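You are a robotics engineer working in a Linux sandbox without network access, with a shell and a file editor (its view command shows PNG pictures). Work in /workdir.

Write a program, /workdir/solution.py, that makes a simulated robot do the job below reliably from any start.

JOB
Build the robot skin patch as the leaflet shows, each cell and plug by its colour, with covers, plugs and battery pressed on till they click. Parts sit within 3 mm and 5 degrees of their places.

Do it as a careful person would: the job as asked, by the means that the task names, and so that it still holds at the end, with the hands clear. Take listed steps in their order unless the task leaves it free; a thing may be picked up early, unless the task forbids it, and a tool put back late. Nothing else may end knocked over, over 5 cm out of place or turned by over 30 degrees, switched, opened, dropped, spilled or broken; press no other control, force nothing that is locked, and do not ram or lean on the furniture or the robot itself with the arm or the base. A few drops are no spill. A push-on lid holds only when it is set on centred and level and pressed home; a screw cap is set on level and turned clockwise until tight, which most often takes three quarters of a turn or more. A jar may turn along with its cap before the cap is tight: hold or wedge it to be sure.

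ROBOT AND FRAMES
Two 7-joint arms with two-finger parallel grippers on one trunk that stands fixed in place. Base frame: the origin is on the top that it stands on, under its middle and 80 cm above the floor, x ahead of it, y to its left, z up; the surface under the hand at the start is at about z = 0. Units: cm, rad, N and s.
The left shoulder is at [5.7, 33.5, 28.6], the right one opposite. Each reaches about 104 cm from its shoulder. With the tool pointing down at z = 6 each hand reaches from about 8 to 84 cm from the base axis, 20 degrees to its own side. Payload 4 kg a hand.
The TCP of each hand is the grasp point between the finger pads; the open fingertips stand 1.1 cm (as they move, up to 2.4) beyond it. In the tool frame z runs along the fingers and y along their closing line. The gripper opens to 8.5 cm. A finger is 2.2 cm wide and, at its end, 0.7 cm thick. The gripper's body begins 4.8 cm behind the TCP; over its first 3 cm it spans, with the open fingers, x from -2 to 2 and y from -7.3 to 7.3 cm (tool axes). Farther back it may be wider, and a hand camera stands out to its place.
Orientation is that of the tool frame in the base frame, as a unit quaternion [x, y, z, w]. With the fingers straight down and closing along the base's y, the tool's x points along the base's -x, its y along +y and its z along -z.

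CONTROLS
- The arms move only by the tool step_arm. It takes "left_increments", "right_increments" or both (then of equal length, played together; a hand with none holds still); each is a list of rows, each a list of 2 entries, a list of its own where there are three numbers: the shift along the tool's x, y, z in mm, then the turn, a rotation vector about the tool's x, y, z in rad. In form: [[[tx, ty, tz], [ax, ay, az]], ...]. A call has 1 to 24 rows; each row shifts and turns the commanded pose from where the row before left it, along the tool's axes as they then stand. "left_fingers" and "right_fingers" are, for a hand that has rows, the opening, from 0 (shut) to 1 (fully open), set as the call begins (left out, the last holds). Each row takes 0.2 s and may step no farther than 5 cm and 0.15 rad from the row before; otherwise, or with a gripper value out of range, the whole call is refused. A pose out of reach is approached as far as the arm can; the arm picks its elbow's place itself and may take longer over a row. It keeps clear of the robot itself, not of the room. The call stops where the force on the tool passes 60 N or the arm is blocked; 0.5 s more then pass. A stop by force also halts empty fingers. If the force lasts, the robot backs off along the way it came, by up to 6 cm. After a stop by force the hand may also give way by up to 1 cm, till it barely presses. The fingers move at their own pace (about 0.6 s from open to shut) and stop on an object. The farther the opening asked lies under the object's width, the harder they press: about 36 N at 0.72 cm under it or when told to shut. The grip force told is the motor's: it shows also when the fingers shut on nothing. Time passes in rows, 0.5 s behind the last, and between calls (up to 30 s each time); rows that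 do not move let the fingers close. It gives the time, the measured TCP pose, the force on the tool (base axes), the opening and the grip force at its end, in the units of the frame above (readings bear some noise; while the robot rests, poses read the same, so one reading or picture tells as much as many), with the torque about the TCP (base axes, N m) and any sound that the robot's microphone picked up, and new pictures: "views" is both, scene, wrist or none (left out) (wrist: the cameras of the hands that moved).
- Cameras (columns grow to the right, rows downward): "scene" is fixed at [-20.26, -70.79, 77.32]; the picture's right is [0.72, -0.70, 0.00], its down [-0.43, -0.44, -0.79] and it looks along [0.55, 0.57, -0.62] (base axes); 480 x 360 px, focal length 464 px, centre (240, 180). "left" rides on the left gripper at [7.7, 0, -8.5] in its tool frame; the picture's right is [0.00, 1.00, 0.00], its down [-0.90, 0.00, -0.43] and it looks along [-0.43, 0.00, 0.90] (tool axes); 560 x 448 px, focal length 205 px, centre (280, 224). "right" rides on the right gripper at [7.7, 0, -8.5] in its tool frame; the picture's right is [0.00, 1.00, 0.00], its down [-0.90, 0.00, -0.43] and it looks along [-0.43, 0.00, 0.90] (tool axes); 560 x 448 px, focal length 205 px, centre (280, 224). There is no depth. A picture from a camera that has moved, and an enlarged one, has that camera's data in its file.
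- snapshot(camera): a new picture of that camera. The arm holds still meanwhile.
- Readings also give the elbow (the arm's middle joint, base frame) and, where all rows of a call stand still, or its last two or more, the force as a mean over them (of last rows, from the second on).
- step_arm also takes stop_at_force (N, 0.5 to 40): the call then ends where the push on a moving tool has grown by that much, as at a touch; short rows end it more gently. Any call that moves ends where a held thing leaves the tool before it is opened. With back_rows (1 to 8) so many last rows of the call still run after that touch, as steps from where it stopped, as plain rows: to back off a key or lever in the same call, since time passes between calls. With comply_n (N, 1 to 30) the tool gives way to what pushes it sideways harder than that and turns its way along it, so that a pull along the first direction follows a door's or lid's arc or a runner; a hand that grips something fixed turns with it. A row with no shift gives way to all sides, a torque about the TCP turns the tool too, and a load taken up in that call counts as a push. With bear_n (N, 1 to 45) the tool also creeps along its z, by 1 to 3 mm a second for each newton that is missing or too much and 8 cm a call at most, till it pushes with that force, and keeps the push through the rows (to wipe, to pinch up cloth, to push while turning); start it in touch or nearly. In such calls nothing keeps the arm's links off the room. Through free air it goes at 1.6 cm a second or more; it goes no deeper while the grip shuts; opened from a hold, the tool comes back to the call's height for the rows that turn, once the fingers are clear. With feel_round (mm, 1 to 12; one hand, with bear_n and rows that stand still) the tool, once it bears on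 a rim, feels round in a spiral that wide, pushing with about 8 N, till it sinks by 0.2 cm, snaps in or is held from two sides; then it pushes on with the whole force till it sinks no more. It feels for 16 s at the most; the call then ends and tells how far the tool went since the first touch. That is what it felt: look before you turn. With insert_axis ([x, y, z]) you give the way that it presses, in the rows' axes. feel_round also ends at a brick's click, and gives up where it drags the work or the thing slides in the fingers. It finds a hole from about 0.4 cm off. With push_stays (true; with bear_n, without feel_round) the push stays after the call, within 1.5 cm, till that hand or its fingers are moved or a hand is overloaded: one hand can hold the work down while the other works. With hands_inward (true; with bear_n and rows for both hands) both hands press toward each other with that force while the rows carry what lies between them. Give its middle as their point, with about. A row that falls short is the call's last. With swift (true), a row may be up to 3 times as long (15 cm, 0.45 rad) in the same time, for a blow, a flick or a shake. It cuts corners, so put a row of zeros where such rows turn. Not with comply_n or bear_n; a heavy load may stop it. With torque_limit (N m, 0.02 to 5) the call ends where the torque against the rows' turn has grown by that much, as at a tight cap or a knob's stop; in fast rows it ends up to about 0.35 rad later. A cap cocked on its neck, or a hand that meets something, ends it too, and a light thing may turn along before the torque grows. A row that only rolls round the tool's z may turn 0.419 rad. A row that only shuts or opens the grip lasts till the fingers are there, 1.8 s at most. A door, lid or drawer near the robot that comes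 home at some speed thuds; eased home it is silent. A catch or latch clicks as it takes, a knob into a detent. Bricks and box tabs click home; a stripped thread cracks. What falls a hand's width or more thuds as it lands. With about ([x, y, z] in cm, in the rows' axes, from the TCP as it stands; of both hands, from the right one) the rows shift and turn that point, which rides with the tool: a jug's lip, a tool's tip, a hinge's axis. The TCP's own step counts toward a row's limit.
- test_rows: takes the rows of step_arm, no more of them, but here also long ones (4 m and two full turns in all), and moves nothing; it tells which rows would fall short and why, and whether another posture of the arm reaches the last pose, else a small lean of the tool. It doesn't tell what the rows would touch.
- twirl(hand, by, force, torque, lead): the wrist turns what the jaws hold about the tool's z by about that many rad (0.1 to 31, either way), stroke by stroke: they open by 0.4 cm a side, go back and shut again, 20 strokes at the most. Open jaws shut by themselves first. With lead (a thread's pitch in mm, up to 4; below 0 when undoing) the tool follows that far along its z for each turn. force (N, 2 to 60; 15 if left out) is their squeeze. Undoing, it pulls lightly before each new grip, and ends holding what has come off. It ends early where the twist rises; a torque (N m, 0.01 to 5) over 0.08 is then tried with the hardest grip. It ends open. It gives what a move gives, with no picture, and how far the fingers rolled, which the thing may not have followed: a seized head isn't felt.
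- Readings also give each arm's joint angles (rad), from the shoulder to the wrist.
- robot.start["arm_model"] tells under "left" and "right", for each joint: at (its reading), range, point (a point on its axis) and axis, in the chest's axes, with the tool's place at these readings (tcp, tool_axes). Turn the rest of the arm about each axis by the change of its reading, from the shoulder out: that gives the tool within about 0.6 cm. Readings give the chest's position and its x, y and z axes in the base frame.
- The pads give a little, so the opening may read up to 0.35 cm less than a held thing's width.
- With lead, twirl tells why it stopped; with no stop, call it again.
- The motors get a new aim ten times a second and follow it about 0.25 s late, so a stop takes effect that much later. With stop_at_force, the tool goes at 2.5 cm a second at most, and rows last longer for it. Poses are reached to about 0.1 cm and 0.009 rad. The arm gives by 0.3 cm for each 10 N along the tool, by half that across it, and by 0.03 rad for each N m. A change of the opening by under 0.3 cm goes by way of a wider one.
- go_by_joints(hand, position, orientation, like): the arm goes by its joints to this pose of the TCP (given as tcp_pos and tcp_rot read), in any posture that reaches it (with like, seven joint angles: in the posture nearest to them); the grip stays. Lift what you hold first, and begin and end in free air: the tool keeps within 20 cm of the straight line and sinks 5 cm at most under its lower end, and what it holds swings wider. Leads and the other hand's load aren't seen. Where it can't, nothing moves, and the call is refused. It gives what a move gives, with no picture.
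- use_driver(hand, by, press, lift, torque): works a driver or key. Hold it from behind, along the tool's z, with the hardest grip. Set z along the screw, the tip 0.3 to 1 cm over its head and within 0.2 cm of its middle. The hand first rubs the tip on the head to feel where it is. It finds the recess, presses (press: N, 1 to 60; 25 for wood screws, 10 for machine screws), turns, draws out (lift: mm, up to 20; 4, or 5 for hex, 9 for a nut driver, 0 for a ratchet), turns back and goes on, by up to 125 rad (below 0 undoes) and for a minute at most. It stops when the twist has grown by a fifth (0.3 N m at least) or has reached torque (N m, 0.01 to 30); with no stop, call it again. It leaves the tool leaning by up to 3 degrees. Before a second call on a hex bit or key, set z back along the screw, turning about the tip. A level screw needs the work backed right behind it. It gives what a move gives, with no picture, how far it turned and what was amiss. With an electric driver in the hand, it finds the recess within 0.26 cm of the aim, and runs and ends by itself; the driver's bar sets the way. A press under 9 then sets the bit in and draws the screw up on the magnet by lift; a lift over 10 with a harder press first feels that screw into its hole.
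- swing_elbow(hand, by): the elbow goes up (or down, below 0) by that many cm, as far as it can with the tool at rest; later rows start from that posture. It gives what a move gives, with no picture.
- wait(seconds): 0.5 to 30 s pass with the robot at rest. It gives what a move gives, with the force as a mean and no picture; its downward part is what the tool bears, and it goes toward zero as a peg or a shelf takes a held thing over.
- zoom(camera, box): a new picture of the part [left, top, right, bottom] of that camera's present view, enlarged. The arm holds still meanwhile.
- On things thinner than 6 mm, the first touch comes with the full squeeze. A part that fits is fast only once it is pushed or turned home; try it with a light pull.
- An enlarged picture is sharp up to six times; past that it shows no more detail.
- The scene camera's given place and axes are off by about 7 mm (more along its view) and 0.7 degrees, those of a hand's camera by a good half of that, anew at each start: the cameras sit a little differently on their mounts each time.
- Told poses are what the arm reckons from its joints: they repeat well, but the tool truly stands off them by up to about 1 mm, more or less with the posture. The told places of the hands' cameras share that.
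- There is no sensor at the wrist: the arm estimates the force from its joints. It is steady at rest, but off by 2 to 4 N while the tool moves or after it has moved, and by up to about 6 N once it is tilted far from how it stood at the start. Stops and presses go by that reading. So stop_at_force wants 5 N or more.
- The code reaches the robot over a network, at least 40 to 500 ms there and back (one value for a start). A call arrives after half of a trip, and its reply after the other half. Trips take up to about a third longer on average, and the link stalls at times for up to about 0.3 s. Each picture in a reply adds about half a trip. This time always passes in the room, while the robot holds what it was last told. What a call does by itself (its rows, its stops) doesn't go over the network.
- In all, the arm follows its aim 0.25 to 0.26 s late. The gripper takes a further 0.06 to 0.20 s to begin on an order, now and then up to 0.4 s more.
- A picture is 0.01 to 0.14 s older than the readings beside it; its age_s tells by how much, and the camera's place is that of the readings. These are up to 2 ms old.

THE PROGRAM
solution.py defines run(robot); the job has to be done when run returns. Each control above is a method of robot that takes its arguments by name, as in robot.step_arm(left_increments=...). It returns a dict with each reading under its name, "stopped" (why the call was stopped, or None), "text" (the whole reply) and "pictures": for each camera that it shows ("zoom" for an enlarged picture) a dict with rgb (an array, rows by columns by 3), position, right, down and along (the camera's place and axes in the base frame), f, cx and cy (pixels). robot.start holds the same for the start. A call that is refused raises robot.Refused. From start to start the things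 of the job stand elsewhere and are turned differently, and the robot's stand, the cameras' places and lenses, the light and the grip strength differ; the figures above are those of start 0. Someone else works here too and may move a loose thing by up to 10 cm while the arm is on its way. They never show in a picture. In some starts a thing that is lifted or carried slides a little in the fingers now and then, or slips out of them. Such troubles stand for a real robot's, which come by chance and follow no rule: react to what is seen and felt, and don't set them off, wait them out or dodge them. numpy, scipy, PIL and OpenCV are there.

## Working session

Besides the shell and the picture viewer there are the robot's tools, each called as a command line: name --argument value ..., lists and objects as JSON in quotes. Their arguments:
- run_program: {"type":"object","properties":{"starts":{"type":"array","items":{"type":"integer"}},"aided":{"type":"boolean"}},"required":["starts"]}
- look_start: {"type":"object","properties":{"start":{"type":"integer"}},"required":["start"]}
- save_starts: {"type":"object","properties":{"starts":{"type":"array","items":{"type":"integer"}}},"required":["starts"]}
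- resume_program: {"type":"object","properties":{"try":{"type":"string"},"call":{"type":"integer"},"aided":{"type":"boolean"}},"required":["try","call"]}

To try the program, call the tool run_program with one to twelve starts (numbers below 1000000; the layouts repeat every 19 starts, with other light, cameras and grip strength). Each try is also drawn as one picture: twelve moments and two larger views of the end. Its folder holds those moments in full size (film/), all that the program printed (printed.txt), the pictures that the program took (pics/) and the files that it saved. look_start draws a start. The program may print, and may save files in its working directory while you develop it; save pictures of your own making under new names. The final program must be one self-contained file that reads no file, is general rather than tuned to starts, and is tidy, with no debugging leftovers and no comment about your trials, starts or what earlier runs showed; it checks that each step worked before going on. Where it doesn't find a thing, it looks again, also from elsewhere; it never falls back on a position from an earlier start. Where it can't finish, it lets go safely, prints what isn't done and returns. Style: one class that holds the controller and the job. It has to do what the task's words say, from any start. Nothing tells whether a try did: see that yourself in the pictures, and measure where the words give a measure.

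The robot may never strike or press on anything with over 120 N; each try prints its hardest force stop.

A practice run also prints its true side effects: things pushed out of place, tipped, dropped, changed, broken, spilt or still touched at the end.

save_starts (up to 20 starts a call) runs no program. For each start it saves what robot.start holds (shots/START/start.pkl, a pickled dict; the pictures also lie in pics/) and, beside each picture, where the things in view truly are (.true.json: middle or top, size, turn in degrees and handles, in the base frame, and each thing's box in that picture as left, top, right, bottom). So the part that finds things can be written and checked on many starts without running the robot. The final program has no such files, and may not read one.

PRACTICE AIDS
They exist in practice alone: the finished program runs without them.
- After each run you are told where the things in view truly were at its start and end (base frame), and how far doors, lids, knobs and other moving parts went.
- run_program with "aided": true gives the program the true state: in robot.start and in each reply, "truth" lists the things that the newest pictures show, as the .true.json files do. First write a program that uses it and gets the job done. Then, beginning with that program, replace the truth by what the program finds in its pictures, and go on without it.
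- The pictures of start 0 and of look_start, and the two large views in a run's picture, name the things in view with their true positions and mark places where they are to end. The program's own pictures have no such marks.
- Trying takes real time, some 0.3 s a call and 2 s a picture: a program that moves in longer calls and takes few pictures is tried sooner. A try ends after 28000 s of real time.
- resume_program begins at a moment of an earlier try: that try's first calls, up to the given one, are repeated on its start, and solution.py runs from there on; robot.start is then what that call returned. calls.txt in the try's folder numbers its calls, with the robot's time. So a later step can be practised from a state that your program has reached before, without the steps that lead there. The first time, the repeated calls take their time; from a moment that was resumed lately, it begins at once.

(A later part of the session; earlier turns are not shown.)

```bash
cd /workdir && cat src/a_geom.py src/b_view.py
```

```text
from functools import lru_cache
from itertools import permutations, product
from types import SimpleNamespace as Record

import cv2
import numpy as np
from scipy.ndimage import binary_fill_holes, gaussian_filter1d
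from scipy.optimize import least_squares
from scipy.spatial.transform import Rotation

UP = np.array([0.0, 0.0, 1.0])


# ---------------------------------------------------------------- poses (4 x 4, cm)

def pose(xyz=(0, 0, 0), turn=(0, 0, 0)):
    """A pose from a place and a rotation vector."""
    T = np.eye(4)
    T[:3, :3] = cv2.Rodrigues(np.array(turn, float))[0]
    T[:3, 3] = xyz
    return T


def spin(angle):
    return pose(turn=(0, 0, angle))


def lean(angle):
    return pose(turn=(0, angle, 0))


def shifted(T, by):
    return pose(by) @ T


def inv(T):
    out = np.eye(4)
    out[:3, :3] = T[:3, :3].T
    out[:3, 3] = -T[:3, :3].T @ T[:3, 3]
    return out


def apply(T, points):
    return np.asarray(points, float) @ T[:3, :3].T + T[:3, 3]


def turn_of(T):
    return Rotation.from_matrix(T[:3, :3]).as_rotvec()


def gap(A, B):
    """Distance and angle between two poses."""
    return np.linalg.norm(A[:3, 3] - B[:3, 3]), np.linalg.norm(turn_of(inv(A) @ B))


def between(A, B, share):
    T = A @ pose(turn=share * turn_of(inv(A) @ B))
    T[:3, 3] += share * (B[:3, 3] - A[:3, 3])
    return T


def swing(a, b):
    """The shortest turn from the direction a to the direction b."""
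    axis = np.cross(a, b)
    return pose(turn=unit(axis) * np.arctan2(np.linalg.norm(axis), np.dot(a, b)))


def unit(v):
    v = np.asarray(v, float)
    return v / np.maximum(np.linalg.norm(v, axis=-1, keepdims=True), 1e-9)


def tool_down(xyz, heading, tilt=0.0):
    """The tool pointing down with its camera toward heading; a positive tilt lowers the camera."""
    return pose(xyz) @ spin(heading) @ lean(tilt) @ pose(turn=(np.pi, 0, 0))


# ---------------------------------------------------------------- shapes

def ngon(radius, n=40, phase=0.0):
    a = phase + 2 * np.pi * np.arange(n) / n
    return radius * np.c_[np.cos(a), np.sin(a)]


def hexagon(across):
    """A hexagon with flats that face along x."""
    return ngon(across / np.sqrt(3), 6, np.pi / 6)


def keyed(width, length, cut):
    """A rectangle with its (+x, +y) corner cut off."""
    x, y = width / 2, length / 2
    return np.array([[-x, -y], [x, -y], [x, y - cut], [x - cut, y], [-x, y]])


def rectangle(width, length):
    return np.array([[-1, -1], [1, -1], [1, 1], [-1, 1]]) * [width / 2, length / 2]


def at_height(outline, z):
    return np.c_[outline, np.full(len(outline), z)]


def edge_samples(starts, ends, side1, side2, smooth, spacing):
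    """Rows of point, direction, the two faces' normals and whether the edge shows only as an outline."""
    rows = []
    for a, b, n1, n2 in zip(starts, ends, side1, side2):
        count = max(1, int(np.linalg.norm(b - a) / spacing))
        points = a + ((np.arange(count) + 0.5) / count)[:, None] * (b - a)
        rows.append(np.c_[points, np.tile(np.r_[unit(b - a), n1, n2, smooth], (count, 1))])
    return np.vstack(rows)


def mark(outline, z, spacing=0.15):
    """The edge of a flat mark on an upward face."""
    ring = at_height(outline, z)
    ups = np.tile(UP, (len(ring), 1))
    return edge_samples(ring, np.roll(ring, -1, 0), ups, ups, 0, spacing)


def solid(*rings, spacing=0.15, dome=None):
    """A convex solid from (outline, height) rings, bottom first; rings from index dome on are rounded."""
    rings = [at_height(outline, z) for outline, z in rings]
    n = len(rings[0])
    bands = [unit(np.cross(np.roll(a, -1, 0) - a, b - a)) for a, b in zip(rings, rings[1:])]
    faces = [np.tile(-UP, (n, 1))] + bands + [np.tile(UP, (n, 1))]
    edges = [edge_samples(ring, np.roll(ring, -1, 0), faces[k], faces[k + 1], dome is not None and k >= dome, spacing)
             for k, ring in enumerate(rings)]
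    edges += [edge_samples(a, b, band, np.roll(band, 1, 0), n > 8, spacing)
              for a, b, band in zip(rings, rings[1:], bands) if np.linalg.norm(b[0] - a[0]) > spacing]
    normals = np.vstack([-UP] + bands + [UP])
    anchors = np.vstack([rings[0][0]] + rings[:-1] + [rings[-1][0]])
    corners = np.vstack(rings)
    middle = (corners.min(0) + corners.max(0)) / 2
    return Record(edges=np.vstack(edges), normals=normals, offsets=(normals * anchors).sum(1), corners=corners,
                  middle=middle, radius=np.linalg.norm(corners - middle, axis=1).max())


def shape(solids, marks=()):
    return Record(solids=solids, edges=np.vstack([s.edges for s in solids] + list(marks)))


def moved_edges(edges, T):
    out = edges.copy()
    out[:, :12] = (edges[:, :12].reshape(-1, 4, 3) @ T[:3, :3].T).reshape(-1, 12)
    out[:, :3] += T[:3, 3]
    return out


def moved_shape(model, T):
    solids = []
    for s in model.solids:
        normals = s.normals @ T[:3, :3].T
        solids.append(Record(normals=normals, offsets=s.offsets + normals @ T[:3, 3], middle=apply(T, s.middle), radius=s.radius))
    return Record(solids=solids, edges=moved_edges(model.edges, T))


def hidden(points, eye, blockers, margin):
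    """Which points have one of the blockers, (pose, solids) pairs grown by margin, between them and the eye."""
    out = np.zeros(len(points), bool)
    for T, solids in blockers:
        back = inv(T)
        P, E = apply(back, points), apply(back, eye)
        ways = unit(E - P)
        for s in solids:
            near = np.flatnonzero(~out & (np.linalg.norm(np.cross(s.middle - P, ways), axis=1) < s.radius + 2 * abs(margin)))
            depth = s.offsets + margin - P[near] @ s.normals.T
            rate = (E - P[near]) @ s.normals.T
            t = depth / np.where(np.abs(rate) < 1e-9, 1e-9, rate)
            enter = np.where(rate < 0, t, 0).max(1, initial=0)
            leave = np.where(rate >= 0, t, 1).min(1, initial=1)
            out[near[enter < leave]] = True
    return out


# ---------------------------------------------------------------- pictures

HUES = {"red": (-18, 11, 0.4), "orange": (12, 34, 0.4), "yellow": (37, 65, 0.36), "green": (105, 168, 0.28),
        "teal": (176, 199, 0.45), "blue": (202, 235, 0.25), "purple": (243, 290, 0.28)}


def camera_pose(picture):
    return pose(picture["position"], Rotation.from_matrix(np.c_[picture["right"], picture["down"], picture["along"]]).as_rotvec())


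def white_of(rgb):
    """The colour of the bright table top in this picture."""
    pixels = rgb[::4, ::4].reshape(-1, 3).astype(np.float32)
    dimmest = pixels.min(1)
    low, high = np.percentile(dimmest, [75, 92])
    return np.median(pixels[(dimmest >= low) & (dimmest <= high)], 0)


def make_view(picture, T, hand, white):
    """A picture with its camera's pose, the hand that stands in the way as (pose, solids) pairs, and masks of the colours in it."""
    tones = picture["rgb"].astype(np.float32)
    slope = np.linalg.norm(gaussian_filter1d(cv2.blur(tones, (1, 3))[::8], 1.0, axis=1, order=1), axis=2)
    grain = 3.5 * np.percentile(slope / np.sqrt(tones[::8].mean(2) + 20), 40) + 0.02
    hue, purity, value = cv2.split(cv2.cvtColor(cv2.blur(tones, (3, 3)) / white, cv2.COLOR_RGB2HSV))
    masks = {name: ((hue - low) % 360 < high - low) & (purity > least) & (purity * value > 0.07) for name, (low, high, least) in HUES.items()}
    masks.update(black=(value < 0.45) & (purity * value < 0.085), white=(value > 0.4) & (purity < 0.2))
    return Record(tones=tones, grain=grain, masks=masks, paleness=value * (1 - purity), pose=T, back=inv(T), eye=T[:3, 3],
                  f=picture["f"], centre=np.array([picture["cx"], picture["cy"]]), hand=hand, cut_out=False)


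def cut_out(view, colours):
    """The view with nothing in it but the outlines of these colours."""
    mask = binary_fill_holes(np.any([view.masks[colour] for colour in colours], 0))
    return Record(**{**vars(view), "tones": np.float32(100) * np.dstack([mask] * 3), "grain": 1.0, "cut_out": True})


def project(view, points):
    q = apply(view.back, points)
    return view.centre + view.f * q[..., :2] / np.maximum(q[..., 2:], 1e-3)


def on_level(view, pixels, z):
    """Where the rays through these pixels meet the height z."""
    pixels = np.asarray(pixels, float)
    rays = np.concatenate([(pixels - view.centre) / view.f, np.ones(pixels.shape[:-1] + (1,))], -1) @ view.pose[:3, :3].T
    return view.eye + rays * (z - view.eye[2]) / np.minimum(rays[..., 2:], -1e-3)


def sample(image, pixels):
    grid = (pixels - 0.5).astype(np.float32)
    return cv2.remap(image, grid[..., 0], grid[..., 1], cv2.INTER_LINEAR, borderMode=cv2.BORDER_REPLICATE)


def inside(view, pixels, border=3):
    return ((pixels > border) & (pixels < np.array(view.tones.shape[1::-1]) - border)).all(-1)


def scan_edges(view, model, T, reach, blockers):
    """Looks across each visible edge of the model for the picture's edges, up to reach cm away."""
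    edges = moved_edges(model.edges, T)
    sight = unit(view.eye - edges[:, :3])
    facing1, facing2 = (edges[:, 6:9] * sight).sum(1) > 0, (edges[:, 9:12] * sight).sum(1) > 0
    shown = np.where((edges[:, 12] > 0) | view.cut_out, facing1 != facing2, facing1 | facing2)
    shown &= inside(view, project(view, edges[:, :3])) & (np.abs((edges[:, 3:6] * sight).sum(1)) < 0.97)
    index = np.flatnonzero(shown)
    P = edges[index, :3]
    behind = P - 8 * view.cut_out * sight[index]
    index = index[~(hidden(behind, view.eye, [(T, model.solids)], -0.01) | hidden(P, view.eye, view.hand + blockers, 0.08))]
    if len(index) < 8:
        return None
    P, along = edges[index, :3], edges[index, 3:6]
    pixels = project(view, P)
    along = unit(project(view, P + 0.01 * along) - pixels)
    across = along[:, ::-1] * [1, -1]
    scale = view.f / np.median(apply(view.back, P)[:, 2])
    half = int(reach * scale) + 4
    steps = np.arange(-half, half + 1.0)
    lines = pixels[:, None] + steps[None, :, None] * across[:, None]
    stride = max(1.0, 0.03 * scale)
    profile = sum(sample(view.tones, lines + k * stride * along[:, None]) for k in (-1, 0, 1)) / 3
    slope = np.linalg.norm(gaussian_filter1d(profile, 1.0, axis=1, order=1), axis=2)
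    before, here, after = slope[:, :-2], slope[:, 1:-1], slope[:, 2:]
    contrast = here / np.sqrt(profile[:, 1:-1].mean(2) + 20)
    peaks = np.where((here > before) & (here >= after), contrast, 0)
    offsets = steps[1:-1] + 0.5 * (before - after) / np.minimum(before - 2 * here + after, -1e-9)
    best = np.argsort(-peaks, axis=1)[:, :6]
    strength = np.take_along_axis(peaks, best, 1)
    floor = view.grain
    weights = strength ** 2 / (strength ** 2 + floor ** 2) * (0.5 + 0.5 * strength / (strength + 5 * floor))
    places = (pixels * across).sum(1)[:, None] + np.take_along_axis(np.clip(offsets, -half, half), best, 1)
    return Record(view=view, index=index, points=model.edges[index, :3], across=across, places=places,
                  weights=weights, scale=scale)


def misses(scan, T):
    """How far, in cm, each found edge lies from the model's edge at pose T."""
    return (scan.places - (project(scan.view, apply(T, scan.points)) * scan.across).sum(1)[:, None]) / scan.scale


def support(scans, T):
    """The share of the model's visible edges that the pictures confirm."""
    return np.mean([(s.weights * np.exp(-0.5 * (misses(s, T) / (0.01 + 0.6 / s.scale)) ** 2)).max(1).mean() for s in scans])


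def settle(scans, T, widths, prior, stiffness):
    """Moves the pose onto the found edges, matching them within ever smaller widths."""
    for width in widths:
        H = np.zeros((6, 6))
        g = np.zeros(6)
        for s in scans:
            sigma = max(width, 0.006 + 0.45 / s.scale)
            miss = misses(s, T)
            share = s.weights * np.exp(-0.5 * (miss / sigma) ** 2)
            share /= share.sum(1, keepdims=True) + 0.15
            P = apply(T, s.points)
            q = apply(s.view.back, P)
            slope = np.c_[s.across, -(s.across * q[:, :2]).sum(1) / q[:, 2]] * (s.view.f / s.scale / q[:, 2:])
            slope = slope @ s.view.back[:3, :3]
            J = np.c_[slope, np.cross(P - T[:3, 3], slope)] / (3 * sigma)
            H += J.T @ (J * share.sum(1)[:, None])
            g += J.T @ (share * miss).sum(1) / (3 * sigma)
        off = np.r_[prior[:3, 3] - T[:3, 3], cv2.Rodrigues(prior[:3, :3] @ T[:3, :3].T)[0].ravel()]
        step = np.linalg.solve(H + stiffness, g + stiffness @ off)
        T = pose(T[:3, 3] + step[:3], step[3:]) @ pose(-T[:3, 3]) @ T
    return T


def leeway(shift, turn, axes=np.eye(4)):
    """How firmly a fit keeps to its prior: the spreads of place and turn along the given axes."""
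    R = np.kron(np.eye(2), axes[:3, :3])
    return R @ np.diag(1 / np.r_[np.ones(3) * shift, np.ones(3) * turn] ** 2) @ R.T


def fit(views, model, T, reach, stiffness, blockers=(), prior=None):
    """The model's pose near T that best fits the pictures' edges, and how well it does."""
    prior = T if prior is None else prior
    for span in (reach, reach / 2.5, reach / 6):
        scans = [s for s in (scan_edges(v, model, T, 1.5 * span + 0.05, list(blockers)) for v in views) if s]
        if not scans:
            return T, 0.0
        T = settle(scans, T, np.geomspace(span / 2, span / 10, 6), prior, stiffness)
    T = settle(scans, T, [0] * 4, prior, stiffness)
    return T, support(scans, T)
```

```bash
cd /workdir && cat src/c_parts.py src/d_find.py
```

```text
# ---------------------------------------------------------------- the kit (a part's origin is under its middle)

DECK, WALLS, MAT = 1.42, 2.0, 0.6
SEATS = np.vstack([[0, 0], ngon(5.6, 6)]) + [-4.0, 0]
HUB_POCKET, BATTERY_POCKET = np.array([9.2, 2.79]), np.array([9.2, -6.78])
SOCKETS = {"red": (-3.64, 0.49), "yellow": (-0.21, 0.57), "black": (3.23, 0.7)}
CELL_COLOURS = ("green", "orange", "purple")


def rod(radius, low, high, bevel=0.0):
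    rings = [(ngon(radius, 24), low), (ngon(radius, 24), high - bevel)]
    return solid(*rings, *([(ngon(radius - bevel, 24), high)] if bevel else []))


def trace(a, b, trim):
    """The two long edges of a copper trace from a to b, without its ends."""
    edges = mark(rectangle(np.linalg.norm(b - a) - 2 * trim, 0.41), 0, 0.2)
    return moved_edges(edges[np.abs(edges[:, 3]) > 0.5], pose([*(a + b) / 2, 0], [0, 0, np.arctan2(*(b - a)[::-1])]))


def make_kind(name, colour, model, band, holds, order, clicks=False, entry=0.5):
    """A kind of part. The fingers take it within the band of heights by one of the holds: (width, heading, half length of the faces).
    order is the number of turns that leave it the same, and entry how far it sinks from first touch to home."""
    corners = np.vstack([s.corners for s in model.solids])
    return Record(name=name, colour=colour, model=model, corners=corners, band=band, holds=holds, order=order, clicks=clicks,
                  entry=entry, middle=np.mean(band) * UP, radius=np.linalg.norm(corners[:, :2], axis=1).max())


def make_plug(colour, pin, radius, *top):
    tip = solid((ngon(pin - 0.1, 24), 0), (ngon(pin, 24), 0.1), (ngon(pin, 24), 1.0))
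    model = shape([tip, rod(radius, 1.0, 2.72, 0.1), *top])
    return make_kind(colour + " plug", colour, model, (1.0, 2.62), [(1.7, 0, 0)], 24, True, 1.0)


CELL_SHAPE = shape([solid((hexagon(2.81), 0), (hexagon(3.01), 0.1), (hexagon(3.01), 1.385), (hexagon(2.81), 1.485)),
                    rod(0.76, 1.485, 1.83, 0.1)], [mark(ngon(0.145, 8) + dot, 1.485) for dot in ngon(1.153, 6)])
CELLS = {colour: make_kind(colour + " cell", colour, CELL_SHAPE, (0.1, 1.39), [(3.0, np.pi / 2, 0.87), (3.4, 0, 0)], 6) for colour in CELL_COLOURS}
COVER = make_kind("cover", "white", shape([solid((hexagon(4.19), 0), (hexagon(4.19), 1.72), (hexagon(3.95), 1.845))],
                                          [mark(ngon(0.905, 30), 1.845)]), (0, 1.72), [(4.16, np.pi / 2, 1.2), (4.75, 0, 0)], 6, True, 1.5)
HUB = make_kind("hub", "white", shape([solid((keyed(4.0, 10.88, 0.9), 0), (keyed(4.0, 10.88, 0.9), 1.69))],
                                      [mark(ngon(r, 30) + [0, y], 1.69) for y, mouth in SOCKETS.values() for r in (1.265, mouth)]),
                (0, 1.69), [(4.0, np.pi / 2, 4.5)], 1)
BATTERY = make_kind("battery", "teal", shape([solid((keyed(4.43, 3.02, 0.9), 0), (keyed(4.43, 3.02, 0.9), 1.86))]),
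                    (0, 1.86), [(3.0, 0, 1.3), (4.4, np.pi / 2, 0.6)], 1, True)
PLUGS = {"red": make_plug("red", 0.34, 0.87),
         "yellow": make_plug("yellow", 0.43, 0.85, solid(*[(ngon(0.61 * np.cos(a), 24), 2.8 + 0.61 * np.sin(a))
                                                           for a in np.linspace(-0.13, 1.4, 6)], dome=1)),
         "black": make_plug("black", 0.52, 0.85, rod(0.33, 2.72, 5.72))}
HOLDER = make_kind("holder", "blue", shape([rod(0.9, 0, 0.84)], [mark(ngon(0.53, 24), 0.84)]), (0, 0.84), [], 24)
KINDS = [HUB, COVER, BATTERY, *CELLS.values(), PLUGS["black"], PLUGS["red"], PLUGS["yellow"], HOLDER]
CARRIER = shape([], [mark(ngon(0.81, 20) + spot, 0) for spot in [*SEATS, HUB_POCKET, BATTERY_POCKET]]
                + [mark(ngon(0.178, 6) + seat + dot, 0) for seat in SEATS for dot in ngon(1.148, 6)]
                + [trace(a, b, 2.15) for k, a in enumerate(SEATS) for b in SEATS[:k] if np.linalg.norm(a - b) < 6]
                + [trace(SEATS[1] + [2.2, 0], np.array([6.4, 0]), 0), trace(HUB_POCKET - [0, 1], HUB_POCKET - [0, 5], 0)])


def leaflet_steps(seat_colours):
    """The leaflet's steps in order, each a list of slots: a kind of part and its pose on the carrier."""
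    steps = [[(CELLS[colour], [*seat, 0]) for seat, colour in zip(SEATS, seat_colours)],
             [(COVER, [*seat, 0]) for seat in SEATS],
             [(HUB, [*HUB_POCKET, 0])],
             [(PLUGS[colour], [*(HUB_POCKET + [0, y]), 0.69]) for colour, (y, _) in SOCKETS.items()],
             [(BATTERY, [*BATTERY_POCKET, 0])]]
    return [[Record(kind=kind, pose=pose(xyz), filled=False, tries=0) for kind, xyz in step] for step in steps]


def rests(kind, level):
    """The turns in which a part may rest upright (level 1), on its side (0) or upside down (-1)."""
    if level == 0:
        return [spin(k * np.pi / 6) @ lean(np.pi / 2) @ spin(side * np.pi / 2) for k in range(12) for side in range(4 if kind.order == 1 else 1)]
    count = {1: 12, 6: 3, 24: 1}[kind.order]
    return [spin(2 * np.pi * k / count / kind.order) @ lean(np.arccos(level)) for k in range(count)]


def level_of(T):
    return round(T[2, 2] / 1.41)


def set_on(kind, turn, spot):
    """The pose of a part so turned that rests on the spot."""
    return shifted(turn, spot - np.r_[apply(turn, kind.middle)[:2], apply(turn, kind.corners)[:, 2].min()])


def middle_of(part):
    return apply(part.pose, part.kind.middle)


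# ---------------------------------------------------------------- finding things

WORK_AREA, PLAN_CELL = np.array([[2.0, -78.0], [60.0, 78.0]]), 0.125


def plan_of(view, z):
    """The view seen from straight above: a grid of places at height z and the pixel that shows each."""
    height, width = view.tones.shape[:2]
    reach = on_level(view, [[0, 0], [width, 0], [0, height], [width, height]], z)[:, :2]
    low, high = np.clip([reach.min(0), reach.max(0)], *WORK_AREA)
    places = np.stack(np.meshgrid(*[np.arange(a, b + 1, PLAN_CELL) for a, b in zip(low, high)], [z]), -1)[:, :, 0]
    pixels = project(view, places)
    return Record(view=view, places=places, pixels=pixels, shown=inside(view, pixels, 0))


def silhouette(view, things):
    """The mask of the picture that (pose, solids) pairs cover."""
    mask = np.zeros(view.tones.shape[:2], np.uint8)
    for T, solids in things:
        for s in solids:
            corners = apply(T, s.corners)
            if apply(view.back, corners)[:, 2].min() > 1:
                cv2.fillConvexPoly(mask, cv2.convexHull(np.round(project(view, corners) - 0.5).astype(np.int32)), 1)
    return mask > 0


def bodies(parts):
    return [(part.pose, part.kind.model.solids) for part in parts]


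def from_above(plan, image):
    return sample(image.astype(np.float32), plan.pixels) * plan.shown


def ring(inner, outer):
    steps = np.arange(-int(outer / PLAN_CELL), int(outer / PLAN_CELL) + 1) * PLAN_CELL
    distance = np.hypot(*np.meshgrid(steps, steps))
    return ((distance >= inner) & (distance <= outer)).astype(np.uint8)


def ring_mean(image, inner, outer):
    return cv2.filter2D(image, -1, ring(inner, outer) / ring(inner, outer).sum(), borderType=cv2.BORDER_CONSTANT)


def dents(plan, radius):
    """How much darker than their surroundings the dark patches under this radius are."""
    level = cv2.blur(sample(plan.view.tones.max(2), plan.pixels), (3, 3)) + 5
    return 1 - level / cv2.morphologyEx(level, cv2.MORPH_CLOSE, ring(0, radius))


def peaks(plan, response, least):
    """The places of the response's peaks, the highest first."""
    response = cv2.GaussianBlur(response, (0, 0), 1.5)
    found = (response > least) & (response >= cv2.dilate(response, np.ones((15, 15))))
    return list(plan.places[found][np.argsort(-response[found])])


def blobs(plan, image, radius, least):
    """The middles of round patches of about this radius."""
    return peaks(plan, ring_mean(image, 0, radius) - 0.7 * ring_mean(image, radius + 0.4, radius + 1.0), least)


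def colour_share(view, point, colour):
    """How much of the patch around the point has this colour."""
    return sample(view.masks[colour].astype(np.float32), project(view, point + at_height(ngon(0.45, 12), 0))[None]).mean()


def resting_poses(kind, spot, ground):
    """The ways in which a part may rest with its middle at this spot."""
    return [set_on(kind, turn, np.r_[spot[:2], ground(spot)]) for level in ((1, 0) if kind in PLUGS.values() else (1,)) for turn in rests(kind, level)]


def hunches(kind, plan, free, ground):
    """For each patch of the picture that may be such a part, the poses worth trying."""
    masks = plan.view.masks
    if kind is HUB:
        reds, yellows = (blobs(plan, from_above(plan, masks[colour] & free), 1.25, 0.4) for colour in ("red", "yellow"))
        poses = [pose([*yellow[:2], ground(yellow)], [0, 0, np.arctan2(*(yellow - red)[1::-1]) - np.pi / 2])
                 for red, yellow in product(reds, yellows) if abs(np.linalg.norm(yellow - red) - 3.43) < 0.7]
        return [[T @ pose([0, -SOCKETS["yellow"][0], 0])] for T in poses]
    if kind is COVER:
        paleness = ring_mean(from_above(plan, plan.view.paleness), 0, 0.3)
        rim = cv2.erode(paleness, ring(1.3, 1.5))
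        spots = peaks(plan, (1 - ring_mean(paleness, 0, 0.4) / (rim + 0.01)) * (rim > 0.3) * from_above(plan, free), 0.1)
    elif kind is HOLDER:
        blue = from_above(plan, (masks["blue"] | masks["black"]) & free)
        spots = peaks(plan, ring_mean(dents(plan, 0.5) * blue, 0, 1.0) * (ring_mean(blue, 0, 1.5) > 0.7), 0.07)
    elif kind.colour == "black":
        spots = blobs(plan, from_above(plan, masks["black"] & free) * (dents(plan, 1.5) > 0.3), 0.9, 0.3)
    else:
        spots = blobs(plan, from_above(plan, masks[kind.colour] & free), *((0.9, 0.4) if kind.order == 24 else (1.6, 0.45)))
    return [resting_poses(kind, spot, ground) for spot in spots]


def witnesses(views, point, radius):
    """The views, nearest first, that show all within the radius of the point."""
    rim = point + at_height(ngon(radius, 6), 0)
    clear = [v for v in views if inside(v, project(v, rim)).all() and hidden(rim, v.eye, v.hand, 0).sum() < 3]
    return sorted(clear, key=lambda v: np.linalg.norm(v.eye - point))


def likeness(views, part, others):
    """The share of the part's outline that the pictures fill with its colour."""
    bodies_seen = [silhouette(view, bodies([part])) & ~silhouette(view, view.hand + others) for view in views]
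    return np.mean([(view.masks[part.kind.colour] & body).sum() / max(body.sum(), 1) for view, body in zip(views, bodies_seen)])


def best_fit(kind, views, poses, others):
    """The part at the best of these poses, once each is fitted: first to the outline of its colour, then to all edges."""
    loosely = leeway([1, 1, 0.03], 0.005) if kind is HOLDER else leeway([1, 1, 0.5], 0.2)
    stages = [views[:2]] if kind.colour in ("white", "black", "blue") else []
    if kind.colour not in ("white", "blue"):
        stages.append([cut_out(view, [kind.colour] + ["yellow"] * (kind in PLUGS.values())) for view in views[:2]])
    rough = [T for stage in stages
             for T, _ in sorted((fit(stage, kind.model, T, 1.0, loosely, others) for T in poses), key=lambda f: -f[1])[:4]]
    T, score = max((fit(views, kind.model, T, 0.35, loosely, others) for T in rough), key=lambda f: f[1])
    return Record(kind=kind, pose=T, score=score)


def distance_to(part, point):
    return np.linalg.norm((middle_of(part) - point)[:2])


def find_parts(views, known, expected, marks, ground):
    """The parts that two or more of the views show, besides the known ones and the flat marks; expected parts are tried first."""
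    plans = [plan_of(view, 2.2) for view in views]
    found = []
    for kind in KINDS:
        others = bodies(known + found)
        seeds = [(apply(poses[0], kind.middle), plan.view, poses) for plan in plans
                 for poses in hunches(kind, plan, ~silhouette(plan.view, plan.view.hand + others + marks), ground)[:9]]
        seeds.sort(key=lambda seed: np.linalg.norm(seed[1].eye - seed[0]))
        seeds = ([(middle_of(part), [part.pose] + resting_poses(kind, middle_of(part), ground)) for part in expected if part.kind is kind]
                 + [(middle, poses) for middle, view, poses in seeds if witnesses([view], middle, 2.0)])
        taken = lambda point: any(part.kind is kind and distance_to(part, point) < 1.4 * kind.radius for part in known + found)
        tried = []
        for middle, poses in seeds:
            seen_by = witnesses(views, middle, 1.5)[:3]
            if len(seen_by) < 2 or taken(middle) or any(np.linalg.norm(middle - p) < 0.7 for p in tried):
                continue
            tried.append(middle)
            part = best_fit(kind, seen_by, poses, others)
            if (part.score > (0.25 if kind is HOLDER else 0.34) and likeness(seen_by, part, others) > 0.35
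                    and -0.5 < middle_of(part)[2] < 6 and not taken(middle_of(part))):
                found.append(part)
    return found


def find_mats(views):
    """The outlines of the blue mats."""
    points = []
    for plan in (plan_of(view, MAT) for view in views):
        blue = ring_mean(from_above(plan, plan.view.masks["blue"]), 0, 0.5) > 0.9
        points.append(plan.places[blue][:, :2])
    grid = np.zeros(np.ceil(np.ptp(WORK_AREA, axis=0) / 0.25).astype(int) + 8, np.uint8)
    grid[tuple(((np.vstack(points) - WORK_AREA[0]) / 0.25).round().astype(int).T)] = 1
    outlines = []
    for contour in cv2.findContours(grid, cv2.RETR_EXTERNAL, cv2.CHAIN_APPROX_SIMPLE)[0]:
        if cv2.contourArea(contour) * 0.25 ** 2 > 100:
            middle, size, angle = cv2.minAreaRect(contour)
            outlines.append(WORK_AREA[0] + 0.25 * cv2.boxPoints((middle, np.add(size, 3.2).tolist(), angle))[:, ::-1])
    return outlines


def carrier_hunches(view):
    """Carrier poses that put the seats on a flower of seven coloured patches."""
    plan = plan_of(view, DECK + 0.5)
    coloured = from_above(plan, np.any([view.masks[colour] for colour in CELL_COLOURS], 0))
    spots = np.array(peaks(plan, ring_mean(coloured, 0, 0.8) + ring_mean(coloured, 0, 1.6), 0.8)).reshape(-1, 3)[:, :2] @ [1, 1j]
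    best, poses = 4.5, []
    for centre, petal in permutations(spots, 2):
        if abs(abs(petal - centre) - 5.6) < 0.9:
            flower = np.r_[0, np.exp(1j * (np.angle(petal - centre) + np.arange(6) * np.pi / 3))] * 5.6
            distances = np.abs(centre + flower[:, None] - spots)
            matched = distances.min(1) < 1.2
            score = matched.sum() - distances.min(1)[matched].mean()
            if score > best:
                ours, theirs = flower[matched], spots[distances.argmin(1)[matched]]
                turn = np.exp(1j * np.angle(np.vdot(ours - ours.mean(), theirs - theirs.mean())))
                middle = theirs.mean() - turn * ours.mean()
                best, poses = score, [pose([middle.real, middle.imag, DECK], [0, 0, angle]) @ pose([*-SEATS[0], 0])
                                      for angle in np.angle(turn * flower[1:])]
    return poses


def seat_colours(views, carrier):
    spots = apply(carrier, at_height(SEATS, 0))
    return [max(CELL_COLOURS, key=lambda colour: sum(colour_share(v, spot, colour) for v in witnesses(views, spot, 0.8))) for spot in spots]


def calibrate(views, sightings):
    """The camera's correction and the level carrier pose that agree best with the carrier as each view shows it."""
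    spots = at_height(np.vstack([SEATS, HUB_POCKET, BATTERY_POCKET]), 0)
    start = pose([*sightings[0][:2, 3], DECK], turn_of(sightings[0]) * UP)
    unpack = lambda x: (pose(x[:3], x[3:6]), start @ pose([x[6], x[7], 0], [0, 0, x[8]]))

    def residuals(x):
        correction, carrier = unpack(x)
        misfits = [apply(v.pose @ correction @ v.back @ T, spots) - apply(carrier, spots) for v, T in zip(views, sightings)]
        return np.r_[np.ravel(misfits) / 0.06, x[:3] / 0.4, x[3:6] / 0.008]

    return unpack(least_squares(residuals, np.zeros(9), loss="soft_l1", f_scale=2).x)
```

```bash
cd /workdir && cat src/e_plan.py src/z_dev.py mk.sh
```

```text
# ---------------------------------------------------------------- the arms

SIDES = {"left": 1, "right": -1}
SHOULDERS = {hand: np.array([6.0, 33.0 * side, 28.58]) for hand, side in SIDES.items()}
UPPER_ARM, FOREARM, WRIST = 42.08, 31.43, 30.95
FULL_OPENING, PICK_PLAY, PLACE_PLAY = 8.5, 0.9, 0.5


def fingertip(width):
    """How far the fingertips stand beyond the TCP at this opening."""
    return np.sqrt(5.75 ** 2 - (width / 2 - 0.565) ** 2) - 3.3


def hand_boxes(width):
    """The x, y and z ranges of the boxes that enclose the fingers, and of those for the rest of the hand."""
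    h, t = width / 2, fingertip(width)
    finger = [((-1.1, 1.1), (h, h + 0.65), (t - 3.75, t)), ((-0.75, 0.75), (h + 0.65, h + 1.25), (t - 3.75, t - 0.7)),
              ((-1.45, 1.45), (h, h + 1.9), (t - 5.8, t - 3.75))]
    link = [((-1.45, 1.45), (h + 1.9, h + 3.3), (t - 5.8, t - 4.3)), ((-2, 2), (1, 6.3 + width / 8), (-9.3, t - 5.8))]
    body = [((-3.75, 3.75), (-3.75, 3.75), (-26, -9.8)), ((-4.8, 4.8), (-4.8, 4.8), (-36, -26)), ((-5.5, -3), (-1.6, 1.6), (-12.2, -8.2)),
            ((3.7, 10), (-1.4, 1.4), (-12.6, -8.2)), ((3, 8.1), (-4.6, 4.6), (-17.3, -13.2))]
    both = lambda boxes: boxes + [(x, (-y[1], -y[0]), z) for x, y, z in boxes]
    return both(finger), both(link) + body


def box_points(boxes, spacing):
    """Points on the faces of the boxes."""
    points = []
    for box in boxes:
        grid = np.stack(np.meshgrid(*[np.linspace(a, b, int((b - a) / spacing) + 2) for a, b in box]), -1).reshape(-1, 3)
        points.append(grid[np.isclose(grid[:, :, None], np.array(box)).any((1, 2))])
    return np.vstack(points)


@lru_cache(maxsize=None)
def hand_points(width):
    fingers, rest = hand_boxes(width)
    return box_points(fingers, 0.4), box_points(rest, 1.3)


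@lru_cache(maxsize=None)
def hand_solids(width):
    """The parts of the hand that its own camera sees."""
    fingers, rest = hand_boxes(width)
    outline = lambda x, y: np.array([[x[0], y[0]], [x[1], y[0]], [x[1], y[1]], [x[0], y[1]]])
    return [solid((outline(x, y), z[0]), (outline(x, y), z[1]), spacing=9) for x, y, z in fingers + rest[:4]]


def posture(hand, T):
    """The joint angles, with the elbow straight over the reach, that put the tool at T (which may be a stack of poses)."""
    wrist = T[..., :3, 3] - WRIST * T[..., :3, 2] - SHOULDERS[hand]
    reach = np.linalg.norm(wrist, axis=-1)
    elbow = np.arccos(np.clip((reach ** 2 - UPPER_ARM ** 2 - FOREARM ** 2) / (2 * UPPER_ARM * FOREARM), -1, 1))
    azimuth = np.arctan2(wrist[..., 1], wrist[..., 0])
    shoulder = np.arccos(wrist[..., 2] / reach) - np.arctan2(FOREARM * np.sin(elbow), UPPER_ARM + FOREARM * np.cos(elbow))
    forearm = Rotation.from_euler("ZY", np.c_[np.ravel(azimuth), np.ravel(shoulder + elbow)]).as_matrix()
    R = forearm.reshape(T.shape[:-2] + (3, 3)).swapaxes(-1, -2) @ T[..., :3, :3] * [-1, -1, 1]
    sign = np.where(R[..., 0, 2] < 0, -1, 1)
    yaw, bend = np.arctan2(sign * R[..., 1, 2], sign * R[..., 0, 2]), sign * np.arccos(np.clip(R[..., 2, 2], -1, 1))
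    roll = np.arctan2(sign * R[..., 2, 1], -sign * R[..., 2, 0])
    side = SIDES[hand]
    return np.stack([-side * azimuth, shoulder, 0 * elbow, elbow, side * yaw, bend, side * roll], -1)


def strain(hand, T):
    """How awkward the tool pose is for the arm: 0 at ease, infinite out of reach."""
    azimuth, _, _, elbow, yaw, bend, roll = np.moveaxis(posture(hand, T), -1, 0)
    twist = np.maximum(np.abs(yaw + roll), np.abs(roll))
    tilt = np.arccos(np.clip(-T[..., 2, 2], -1, 1))
    cost = (np.clip((elbow - 2.3) / 0.2, 0, None) ** 2 + np.clip(1.3 - elbow, 0, None) + (twist / 2.7) ** 4
            + np.clip(1 - bend / 0.3, 0, 1) + np.clip(np.abs(bend) - 1.5, 0, None) + 0.8 * tilt ** 2)
    wrist = T[..., :3, 3] - WRIST * T[..., :3, 2]
    room = np.minimum(np.linalg.norm(wrist[..., :2] - SHOULDERS[hand][:2] * [1, -1], axis=-1) - 19, np.linalg.norm(wrist[..., :2], axis=-1) - 14)
    cost += np.clip(1 - room / 4, 0, None)
    reached = (room > 0) & (elbow < 2.49) & (elbow > 0.5) & (np.abs(bend) < 1.92) & (twist < 2.8) & (tilt < 1.25) & (np.abs(azimuth) < 2.3)
    return np.where(reached, cost, np.inf)


def stance(hand, xyz, slant, twist):
    """The tool at xyz, its wrist slanted out from over it, turned by twist from having the camera on the far side."""
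    back = np.r_[slant, np.sqrt(1 - np.dot(slant, slant))]
    wrist = xyz + WRIST * back - SHOULDERS[hand]
    return pose(xyz) @ swing(UP, back) @ tool_down((0, 0, 0), np.arctan2(wrist[1], wrist[0]) + twist)


def parked(hand):
    return stance(hand, np.array([26.0, 54.0 * SIDES[hand], 26.0]), np.zeros(2), 0)


def route(hand, A, B):
    """Poses from A to B that keep the wrist within its turning range and far enough from the shoulder."""
    ends = []
    for T in (A, B):
        rest = inv(stance(hand, T[:3, 3], -T[:2, 2], 0)) @ T
        ends.append(np.r_[T[:3, 3], -T[:2, 2], -np.arctan2(rest[1, 0], rest[0, 0])])
    change = ends[1] - ends[0]
    count = int(np.ceil(max(np.linalg.norm(change[:3]) / 3.2, np.linalg.norm(change[3:]) / 0.11, 1)))
    poses = []
    for k in range(1, count):
        state = ends[0] + change * k / count
        xyz, slant = state[:3], state[3:5]
        wrist = xyz + WRIST * np.r_[slant, np.sqrt(1 - slant @ slant)] - SHOULDERS[hand]
        lacking = np.sqrt(max(26.0 ** 2 - wrist[2] ** 2, 0)) - np.linalg.norm(wrist[:2])
        poses.append(stance(hand, xyz + max(lacking, 0) * unit(wrist * [1, 1, 0]), slant, state[5]))
    return [A] + poses + [B]


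# ---------------------------------------------------------------- room and grasps

MAP_CORNER, MAP_SIZE, MAP_CELL = np.array([-15.0, -90.0]), np.array([900, 1800]), 0.1
MARGINS = ((0.1, 0.08), (0.3, 0.14), (0.6, 0.2), (1.2, 0.25))
PLATE = rectangle(25.0, 19.0)
POSTS = [ngon(5.0, 24) + spot for spot in ([6, 33], [6, -33], [0, 0])] + [rectangle(6, 20)]


def make_relief(slabs, parts, far, posts=True):
    """A height map of (outline, height) slabs and parts, also grown by each margin; beyond x = far lies unknown clutter."""
    slabs = list(slabs) + [(outline, 50.0) for outline in POSTS if posts]
    for part in parts:
        slabs += [(corners[:, :2], corners[:, 2].max()) for corners in (apply(part.pose, s.corners) for s in part.kind.model.solids)]
    heights = np.zeros(MAP_SIZE, np.float32)
    for outline, height in sorted(slabs, key=lambda slab: slab[1]):
        cells = np.round(((outline - MAP_CORNER) / MAP_CELL)[:, ::-1] * 16).astype(np.int32)
        cv2.fillConvexPoly(heights, cv2.convexHull(cells), float(height), shift=4)
    disc = lambda radius: cv2.getStructuringElement(cv2.MORPH_ELLIPSE, (2 * round(radius / MAP_CELL) + 1,) * 2)
    return Record(heights=heights, far=far, grown=np.stack([cv2.dilate(heights, disc(wide)) + high for wide, high in MARGINS], -1))


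def map_cells(points):
    cells = np.clip(np.round((points[..., :2] - MAP_CORNER) / MAP_CELL).astype(int), 0, MAP_SIZE - 1)
    return cells[..., 0], cells[..., 1]


def headroom(relief, points):
    """The least height of the points over the map, for each of the margins."""
    return (points[:, 2:] - relief.grown[map_cells(points)]).min(0)


def overhang(relief, points):
    """How far the points reach into the clutter behind the work, which leans away from it."""
    return max((points[:, 0] - 0.55 * points[:, 2]).max() - relief.far, 0)


def crowding(relief, T, width):
    """How near the hand at T comes to anything: 0 well clear, infinite in touch."""
    fingers, rest = hand_points(round(width, 1))
    cost = (np.inf, 2.0, 0.5, 0.1, 0.0)[(headroom(relief, apply(T, fingers)) > 0).sum()]
    if cost < np.inf:
        rest = apply(T, rest)
        cost += (np.inf, np.inf, np.inf, 0.5, 0.0)[(headroom(relief, rest) > 0).sum()] + (overhang(relief, rest) / 2) ** 2
    return cost


def way_out(T):
    """The most upward direction along which a part can slide between the pads of the tool at T."""
    return unit(UP - T[2, 1] * T[:3, 1])


def grip_table(kind):
    """Ways to hold a part, as tool poses in its frame by grip and by turn of the part, with each grip's width and weakness."""
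    (low, high), rows = kind.band, []
    for rank, (width, heading, half) in enumerate(kind.holds):
        xs, zs = np.meshgrid(np.linspace(-half, half, 1 + int(half / 0.05)), np.linspace(low, high, 18))
        face, tip = np.c_[xs.ravel(), 0 * xs.ravel(), zs.ravel()], fingertip(width)
        scale = (high - low) * (half / 0.9 if half else 1) / len(face)
        alongs = (0, -1.5, 1.5, -3, 3) if half > 4 else (0,)
        for pitch, depth, side, along in product(np.arange(-19, 21) * np.pi / 20, np.arange(-0.6, 0.75, 0.1), (0, -0.35, 0.35, -0.7, 0.7), alongs):
            G = tool_down(kind.middle + [along, 0, 0], 0, pitch) @ pose([side, 0, depth - tip])
            x, _, z = apply(inv(G), face).T
            weights = np.clip(np.minimum(1.1 - np.abs(x), tip - z) / 0.4, 0, 1)
            if weights.sum() * scale > 0.22:
                off_middle = abs(np.average(face[:, 0], weights=weights)) / max(half / 2, 1) + 0.3 * abs(side)
                weakness = 0.5 / min(weights.sum() * scale, 1.1) + off_middle + 3 * rank
                rows += [(spin(heading + k * np.pi) @ G, width, weakness) for k in range(2 if kind.order == 1 else 1)]
    grips, widths, weakness = map(np.array, zip(*rows))
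    turns = np.array([spin(2 * np.pi * k / kind.order) for k in range(kind.order)])
    return Record(grips=turns @ grips[:, None], widths=widths, weakness=weakness)


def plan_move(kind, table, start, goals, relief, ready, failed):
    """The easiest way for a hand, if possible the ready one, to take a part at start and hold it at one of the goals; or None."""
    def effort(hand, T, rows):
        tools, width = T @ table.grips[rows], table.widths[rows, None]
        lowest = tools[..., 2, 3] + fingertip(width) * tools[..., 2, 2] - 1.1 * np.abs(tools[..., 2, 0]) - width / 2 * np.abs(tools[..., 2, 1])
        usable = (lowest > apply(T, kind.corners)[:, 2].min() + 0.1) & (tools[..., 2, 2] < -0.3)
        costs = np.full(usable.shape, np.inf)
        costs[usable] = strain(hand, tools[usable]) if usable.any() else 0
        return costs

    def cheapest(costs, tool_at, width, limit):
        choice = None
        for index in np.argsort(costs):
            if costs[index] >= limit:
                break
            cost = costs[index] + crowding(relief, tool_at(index), width)
            if cost < limit:
                limit, choice = cost, index
        return choice, limit

    best, least = None, 16.0
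    for hand in sorted(SIDES, key=lambda hand: hand != ready):
        picking = effort(hand, start, slice(None)) + 1.5 * (hand != ready)
        for T in (inv(start) @ T for other, T in failed if other == hand):
            near = np.linalg.norm(table.grips[..., :3, 3] - T[:3, 3], axis=-1) < 2
            picking += 3 * near * ((table.grips[..., :3, :3] * T[:3, :3]).sum((-1, -2)) > 2.85)
        rows = np.flatnonzero(picking.min(1) < least)
        placing = np.hstack([effort(hand, goal, rows) for goal in goals])
        bounds = table.weakness[rows] + picking[rows].min(1) + placing.min(1)
        for k in np.argsort(bounds):
            if bounds[k] >= least:
                break
            grips, width, weakness = table.grips[rows[k]], table.widths[rows[k]], table.weakness[rows[k]]
            pick_at, place_at = lambda i: start @ grips[i], lambda i: goals[i // kind.order] @ grips[i % kind.order]
            first, spent = cheapest(weakness + picking[rows[k]], pick_at, width + PICK_PLAY, least - placing[k].min())
            if first is None:
                continue
            second, spent = cheapest(spent + placing[k], place_at, width + PLACE_PLAY, least)
            if second is not None:
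                least = spent
                best = Record(hand=hand, pick=pick_at(first), place=place_at(second), goal=goals[second // kind.order], width=width, cost=spent)
    return best


def aligned(load, goal, near):
    """The tool pose closest to near that has the held part at goal, or at a turn of it that looks the same."""
    kind, T = load.kind, inv(goal) @ near @ load.pose
    T = swing(T[:3, 2], UP) @ T
    angle, step = np.arctan2(T[1, 0], T[0, 0]), 2 * np.pi / kind.order
    return goal @ spin(angle if kind.order > 6 else step * round(angle / step)) @ inv(load.pose)


def best_aligned(hand, load, goal, near, relief):
    """As aligned, but another of the turns where the arm or the fingers have no room; None if none has."""
    kind, first = load.kind, aligned(load, goal, near)
    options = [goal @ spin(2 * np.pi * k / kind.order) @ inv(goal) @ first for k in range(kind.order)]
    costs = [strain(hand, T) + crowding(relief, shifted(T, 0.35 * UP), load.width + 0.2) + 3 * (k > 0) for k, T in enumerate(options)]
    return options[np.argmin(costs)] if min(costs) < 20 else None


def viewpoints(hand, point, distance, relief):
    """Two tool poses, side by side, from which the hand's camera sees the point."""
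    outward = unit((point - SHOULDERS[hand])[:2])
    pairs = [[stance(hand, point, slant * outward, twist) @ pose([-ahead, side, -distance]) for side in (-0.4 * distance, 0.4 * distance)]
             for ahead, slant, twist in product((2, 6), (0, 0.3, 0.55), (0, 0.8, -0.8, 1.6, -1.6))]
    return min(pairs, key=lambda pair: sum(strain(hand, T) + 3 * crowding(relief, T, FULL_OPENING) for T in pair))


def free_spots(kind, relief, around):
    """Up to three spots of flat ground near the given place with room for the part and the fingers."""
    reach, spots = np.linalg.norm(kind.corners - kind.middle, axis=1).max(), []
    discs = [np.vstack([ngon(r, 30) for r in np.arange(0, radius, 0.4)]) for radius in (reach + 0.8, reach + 3)]
    grid = [np.array([x, y]) for x in np.arange(18, relief.far - 5, 2.0) for y in np.arange(-56, 57, 2.0)]
    for spot in sorted(grid, key=lambda spot: np.linalg.norm(spot - around)):
        flat, margin = (relief.heights[map_cells(spot + disc)] for disc in discs)
        if len(spots) < 3 and flat.min() == margin.max() <= MAT + 0.01 and all(np.linalg.norm(spot - other[:2]) > 7 for other in spots):
            spots.append(np.r_[spot, flat.min()])
    return spots


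# ======== development logging
import pickle, time, traceback
_f=open('log.txt','w'); _B=SkinPatchBuilder; _ctx=['']; _pics=[]; _T0=time.time()
def _r(x,n=2): return np.round(np.asarray(x,float),n).tolist()
def _p(T): return f"{_r(T[:3,3])} tilt {np.degrees(np.arccos(np.clip(abs(T[2,2]),0,1))):.1f} yaw {np.degrees(np.arctan2(T[1,0],T[0,0])):.1f}"
def _say(*a): print(*a,file=_f); _f.flush()
_n=[0]
def _wrap(name,fn):
    o=getattr(_B,name)
    def w(s,*a,**k): return fn(o,s,*a,**k)
    setattr(_B,name,w)
def _call(o,s,control,**a):
    if time.time()-_T0>2700: raise RuntimeError('dev time cap')
    r=o(s,control,**a); _n[0]+=1
    heard=[l for l in r['text'].splitlines() if l.startswith('heard')]
    if control=='zoom':
        _pics.append(dict(n=_n[0],ctx=_ctx[-1],hand=s.hand,pic=r['pictures']['zoom'],width=s.width(),tool=s.tool(),mount=s.mounts[s.hand],white=s.whites.get(s.hand)))
        _say(f"    c{_n[0]} zoom #{len(_pics)-1} {'R' if 'left_tcp_pos' in r else ''} {'HEARD '+str(heard) if heard else ''}"); return r
    h=s.hand
    ex={k.replace('stop_at_force','sf').replace(h+'_',''):round(v,2) for k,v in a.items() if k in('bear_n','stop_at_force','feel_round',h+'_fingers')}
    why=(r['stopped'] or '').replace('the force on the tool changed by as much as was asked','touch').split(';')[0][:110]
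    _say(f"    c{_n[0]} {h[0]} t{r['t']} {'J' if control!='step_arm' else len(a[h+'_increments'])} {r[h+'_tcp_pos']} F{r[h+'_contact_force']} w{r[h+'_grip_width']} {ex or ''} {('stop ' if 'touch' in why else 'STOP ')+why if why else ''} {heard or ''}")
    return r
_wrap('call',_call)
def _gen(name,show,pre=None):
    def fn(o,s,*a,**k):
        _ctx.append(name)
        if pre: _say(pre(s,*a))
        r=o(s,*a,**k); _ctx.pop()
        t=show(s,r,*a)
        if t: _say(t)
        return r
    _wrap(name,fn)
_fit=fit
def fit(views,model,T,*a,**k):
    r=_fit(views,model,T,*a,**k)
    if _ctx[-1] in('pick','measure_grip','measure_slot','looks_seated','find_carrier'):
        fs=_pics[-1].setdefault('fits',[])
        if len(fs)<3 or _ctx[-1]!='measure_grip' or r[1]>max(f[1] for f in fs):
            _say(f"  fit {_ctx[-1]} s{r[1]:.2f} d{_r(r[0][:3,3]-T[:3,3])} r{_r(np.degrees(turn_of(r[0]@inv(T))),1)}")
        fs.append((r[0],r[1],next((k.name for k in KINDS if k.model is model),'assembly')))
    return r
_gen('fill',lambda s,r,slot:f"END {slot.kind.name} {slot.filled} try {slot.tries} cpu {time.process_time():.0f} real {time.time()-_T0:.0f}",lambda s,slot:f"== {slot.kind.name} {_r(slot.pose[:2,3],1)} c{_n[0]}")
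def _take(o,s,views):
    old=list(s.loose); _ctx.append('take_in'); o(s,views); _ctx.pop()
    new=[p for p in s.loose if not any(p is q for q in old)]
    _pics[-1]['found']=[(p.kind.name,p.pose,p.score) for p in new]
    _pics[-1]['state']=dict(n=len(views),carrier=s.carrier(),mats=s.mats,slots=[(q.kind.name,q.pose,q.filled) for q in s.slots()],loose=[(p.kind.name,p.pose,p.score) for p in s.loose],old=[(p.kind.name,p.pose,p.score) for p in old])
    _say('  seen '+'; '.join(f"{p.kind.name} {_r(middle_of(p),1)} t{np.degrees(np.arccos(p.pose[2,2])):.0f} s{p.score:.2f}" for p in new))
_wrap('take_in',_take)
_gen('find_carrier',lambda s,r,h:f"CARRIER {h} {r} {_p(s.carriers[h]) if r else ''} mount {_r(s.mounts[h][:3,3])}")
_gen('next_move',lambda s,r,part,goal:('  plan ' if r and r.goal is goal else '  DETOUR ')+(f"{r.hand} {r.cost:.1f} w{r.width} pick {_p(r.pick)} place {_p(r.place)} level {level_of(part.pose)}>{level_of(r.goal)}" if r else 'NONE'))
_gen('pick',lambda s,r,*a:None if r else '  PICK FAILED')
_gen('measure_grip',lambda s,r,*a:None); _gen('measure_slot',lambda s,r,*a:'  NO CARRIER' if r is None else None)
_gen('looks_seated',lambda s,r,*a:None if r else '  NOT SEATED')
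_gen('seat',lambda s,r,home:f"  seat {'ok' if r else 'FAILED'} togo {_r(s.tool()[:3,3]-home[:3,3])} clicks {s.clicks}")
_gen('travel',lambda s,r,g:None if r else f'  TRAVEL FAILED {_p(g)} {_r(s.now[s.hand+"_joint angles"],1)}')
_gen('carry',lambda s,r,*a:'  CARRY NONE' if r is None else None)
_gen('press_home',lambda s,r,*a:f'  PRESS_HOME {r}'); _gen('set_down',lambda s,r,*a:'  SET_DOWN'); _gen('give_up',lambda s,r,slot:f'  GAVE UP {slot.kind.name}')
_gen('look_around',lambda s,r,p:f'  LOOKED AROUND {_r(p,1)}'); _gen('survey',lambda s,r,*a:f'SURVEYED {a}')
_run=run
def run(robot):
    try: _run(robot)
    except Exception: traceback.print_exc(); _say('CRASH',traceback.format_exc())
    for p in _pics: p['pic']={**p['pic'],'rgb':cv2.imencode('.png',p['pic']['rgb'])[1]}
    pickle.dump(_pics,open('pics.pkl','wb'))
#!/bin/bash
cd /workdir; cat src/{a_geom,b_view,c_parts,d_find,e_plan,f_ctrl,g_job}.py > solution.py
[ "$1" = final ] || cat src/z_dev.py >> solution.py
python -c "import ast;ast.parse(open('solution.py').read())"; wc -l solution.py
```

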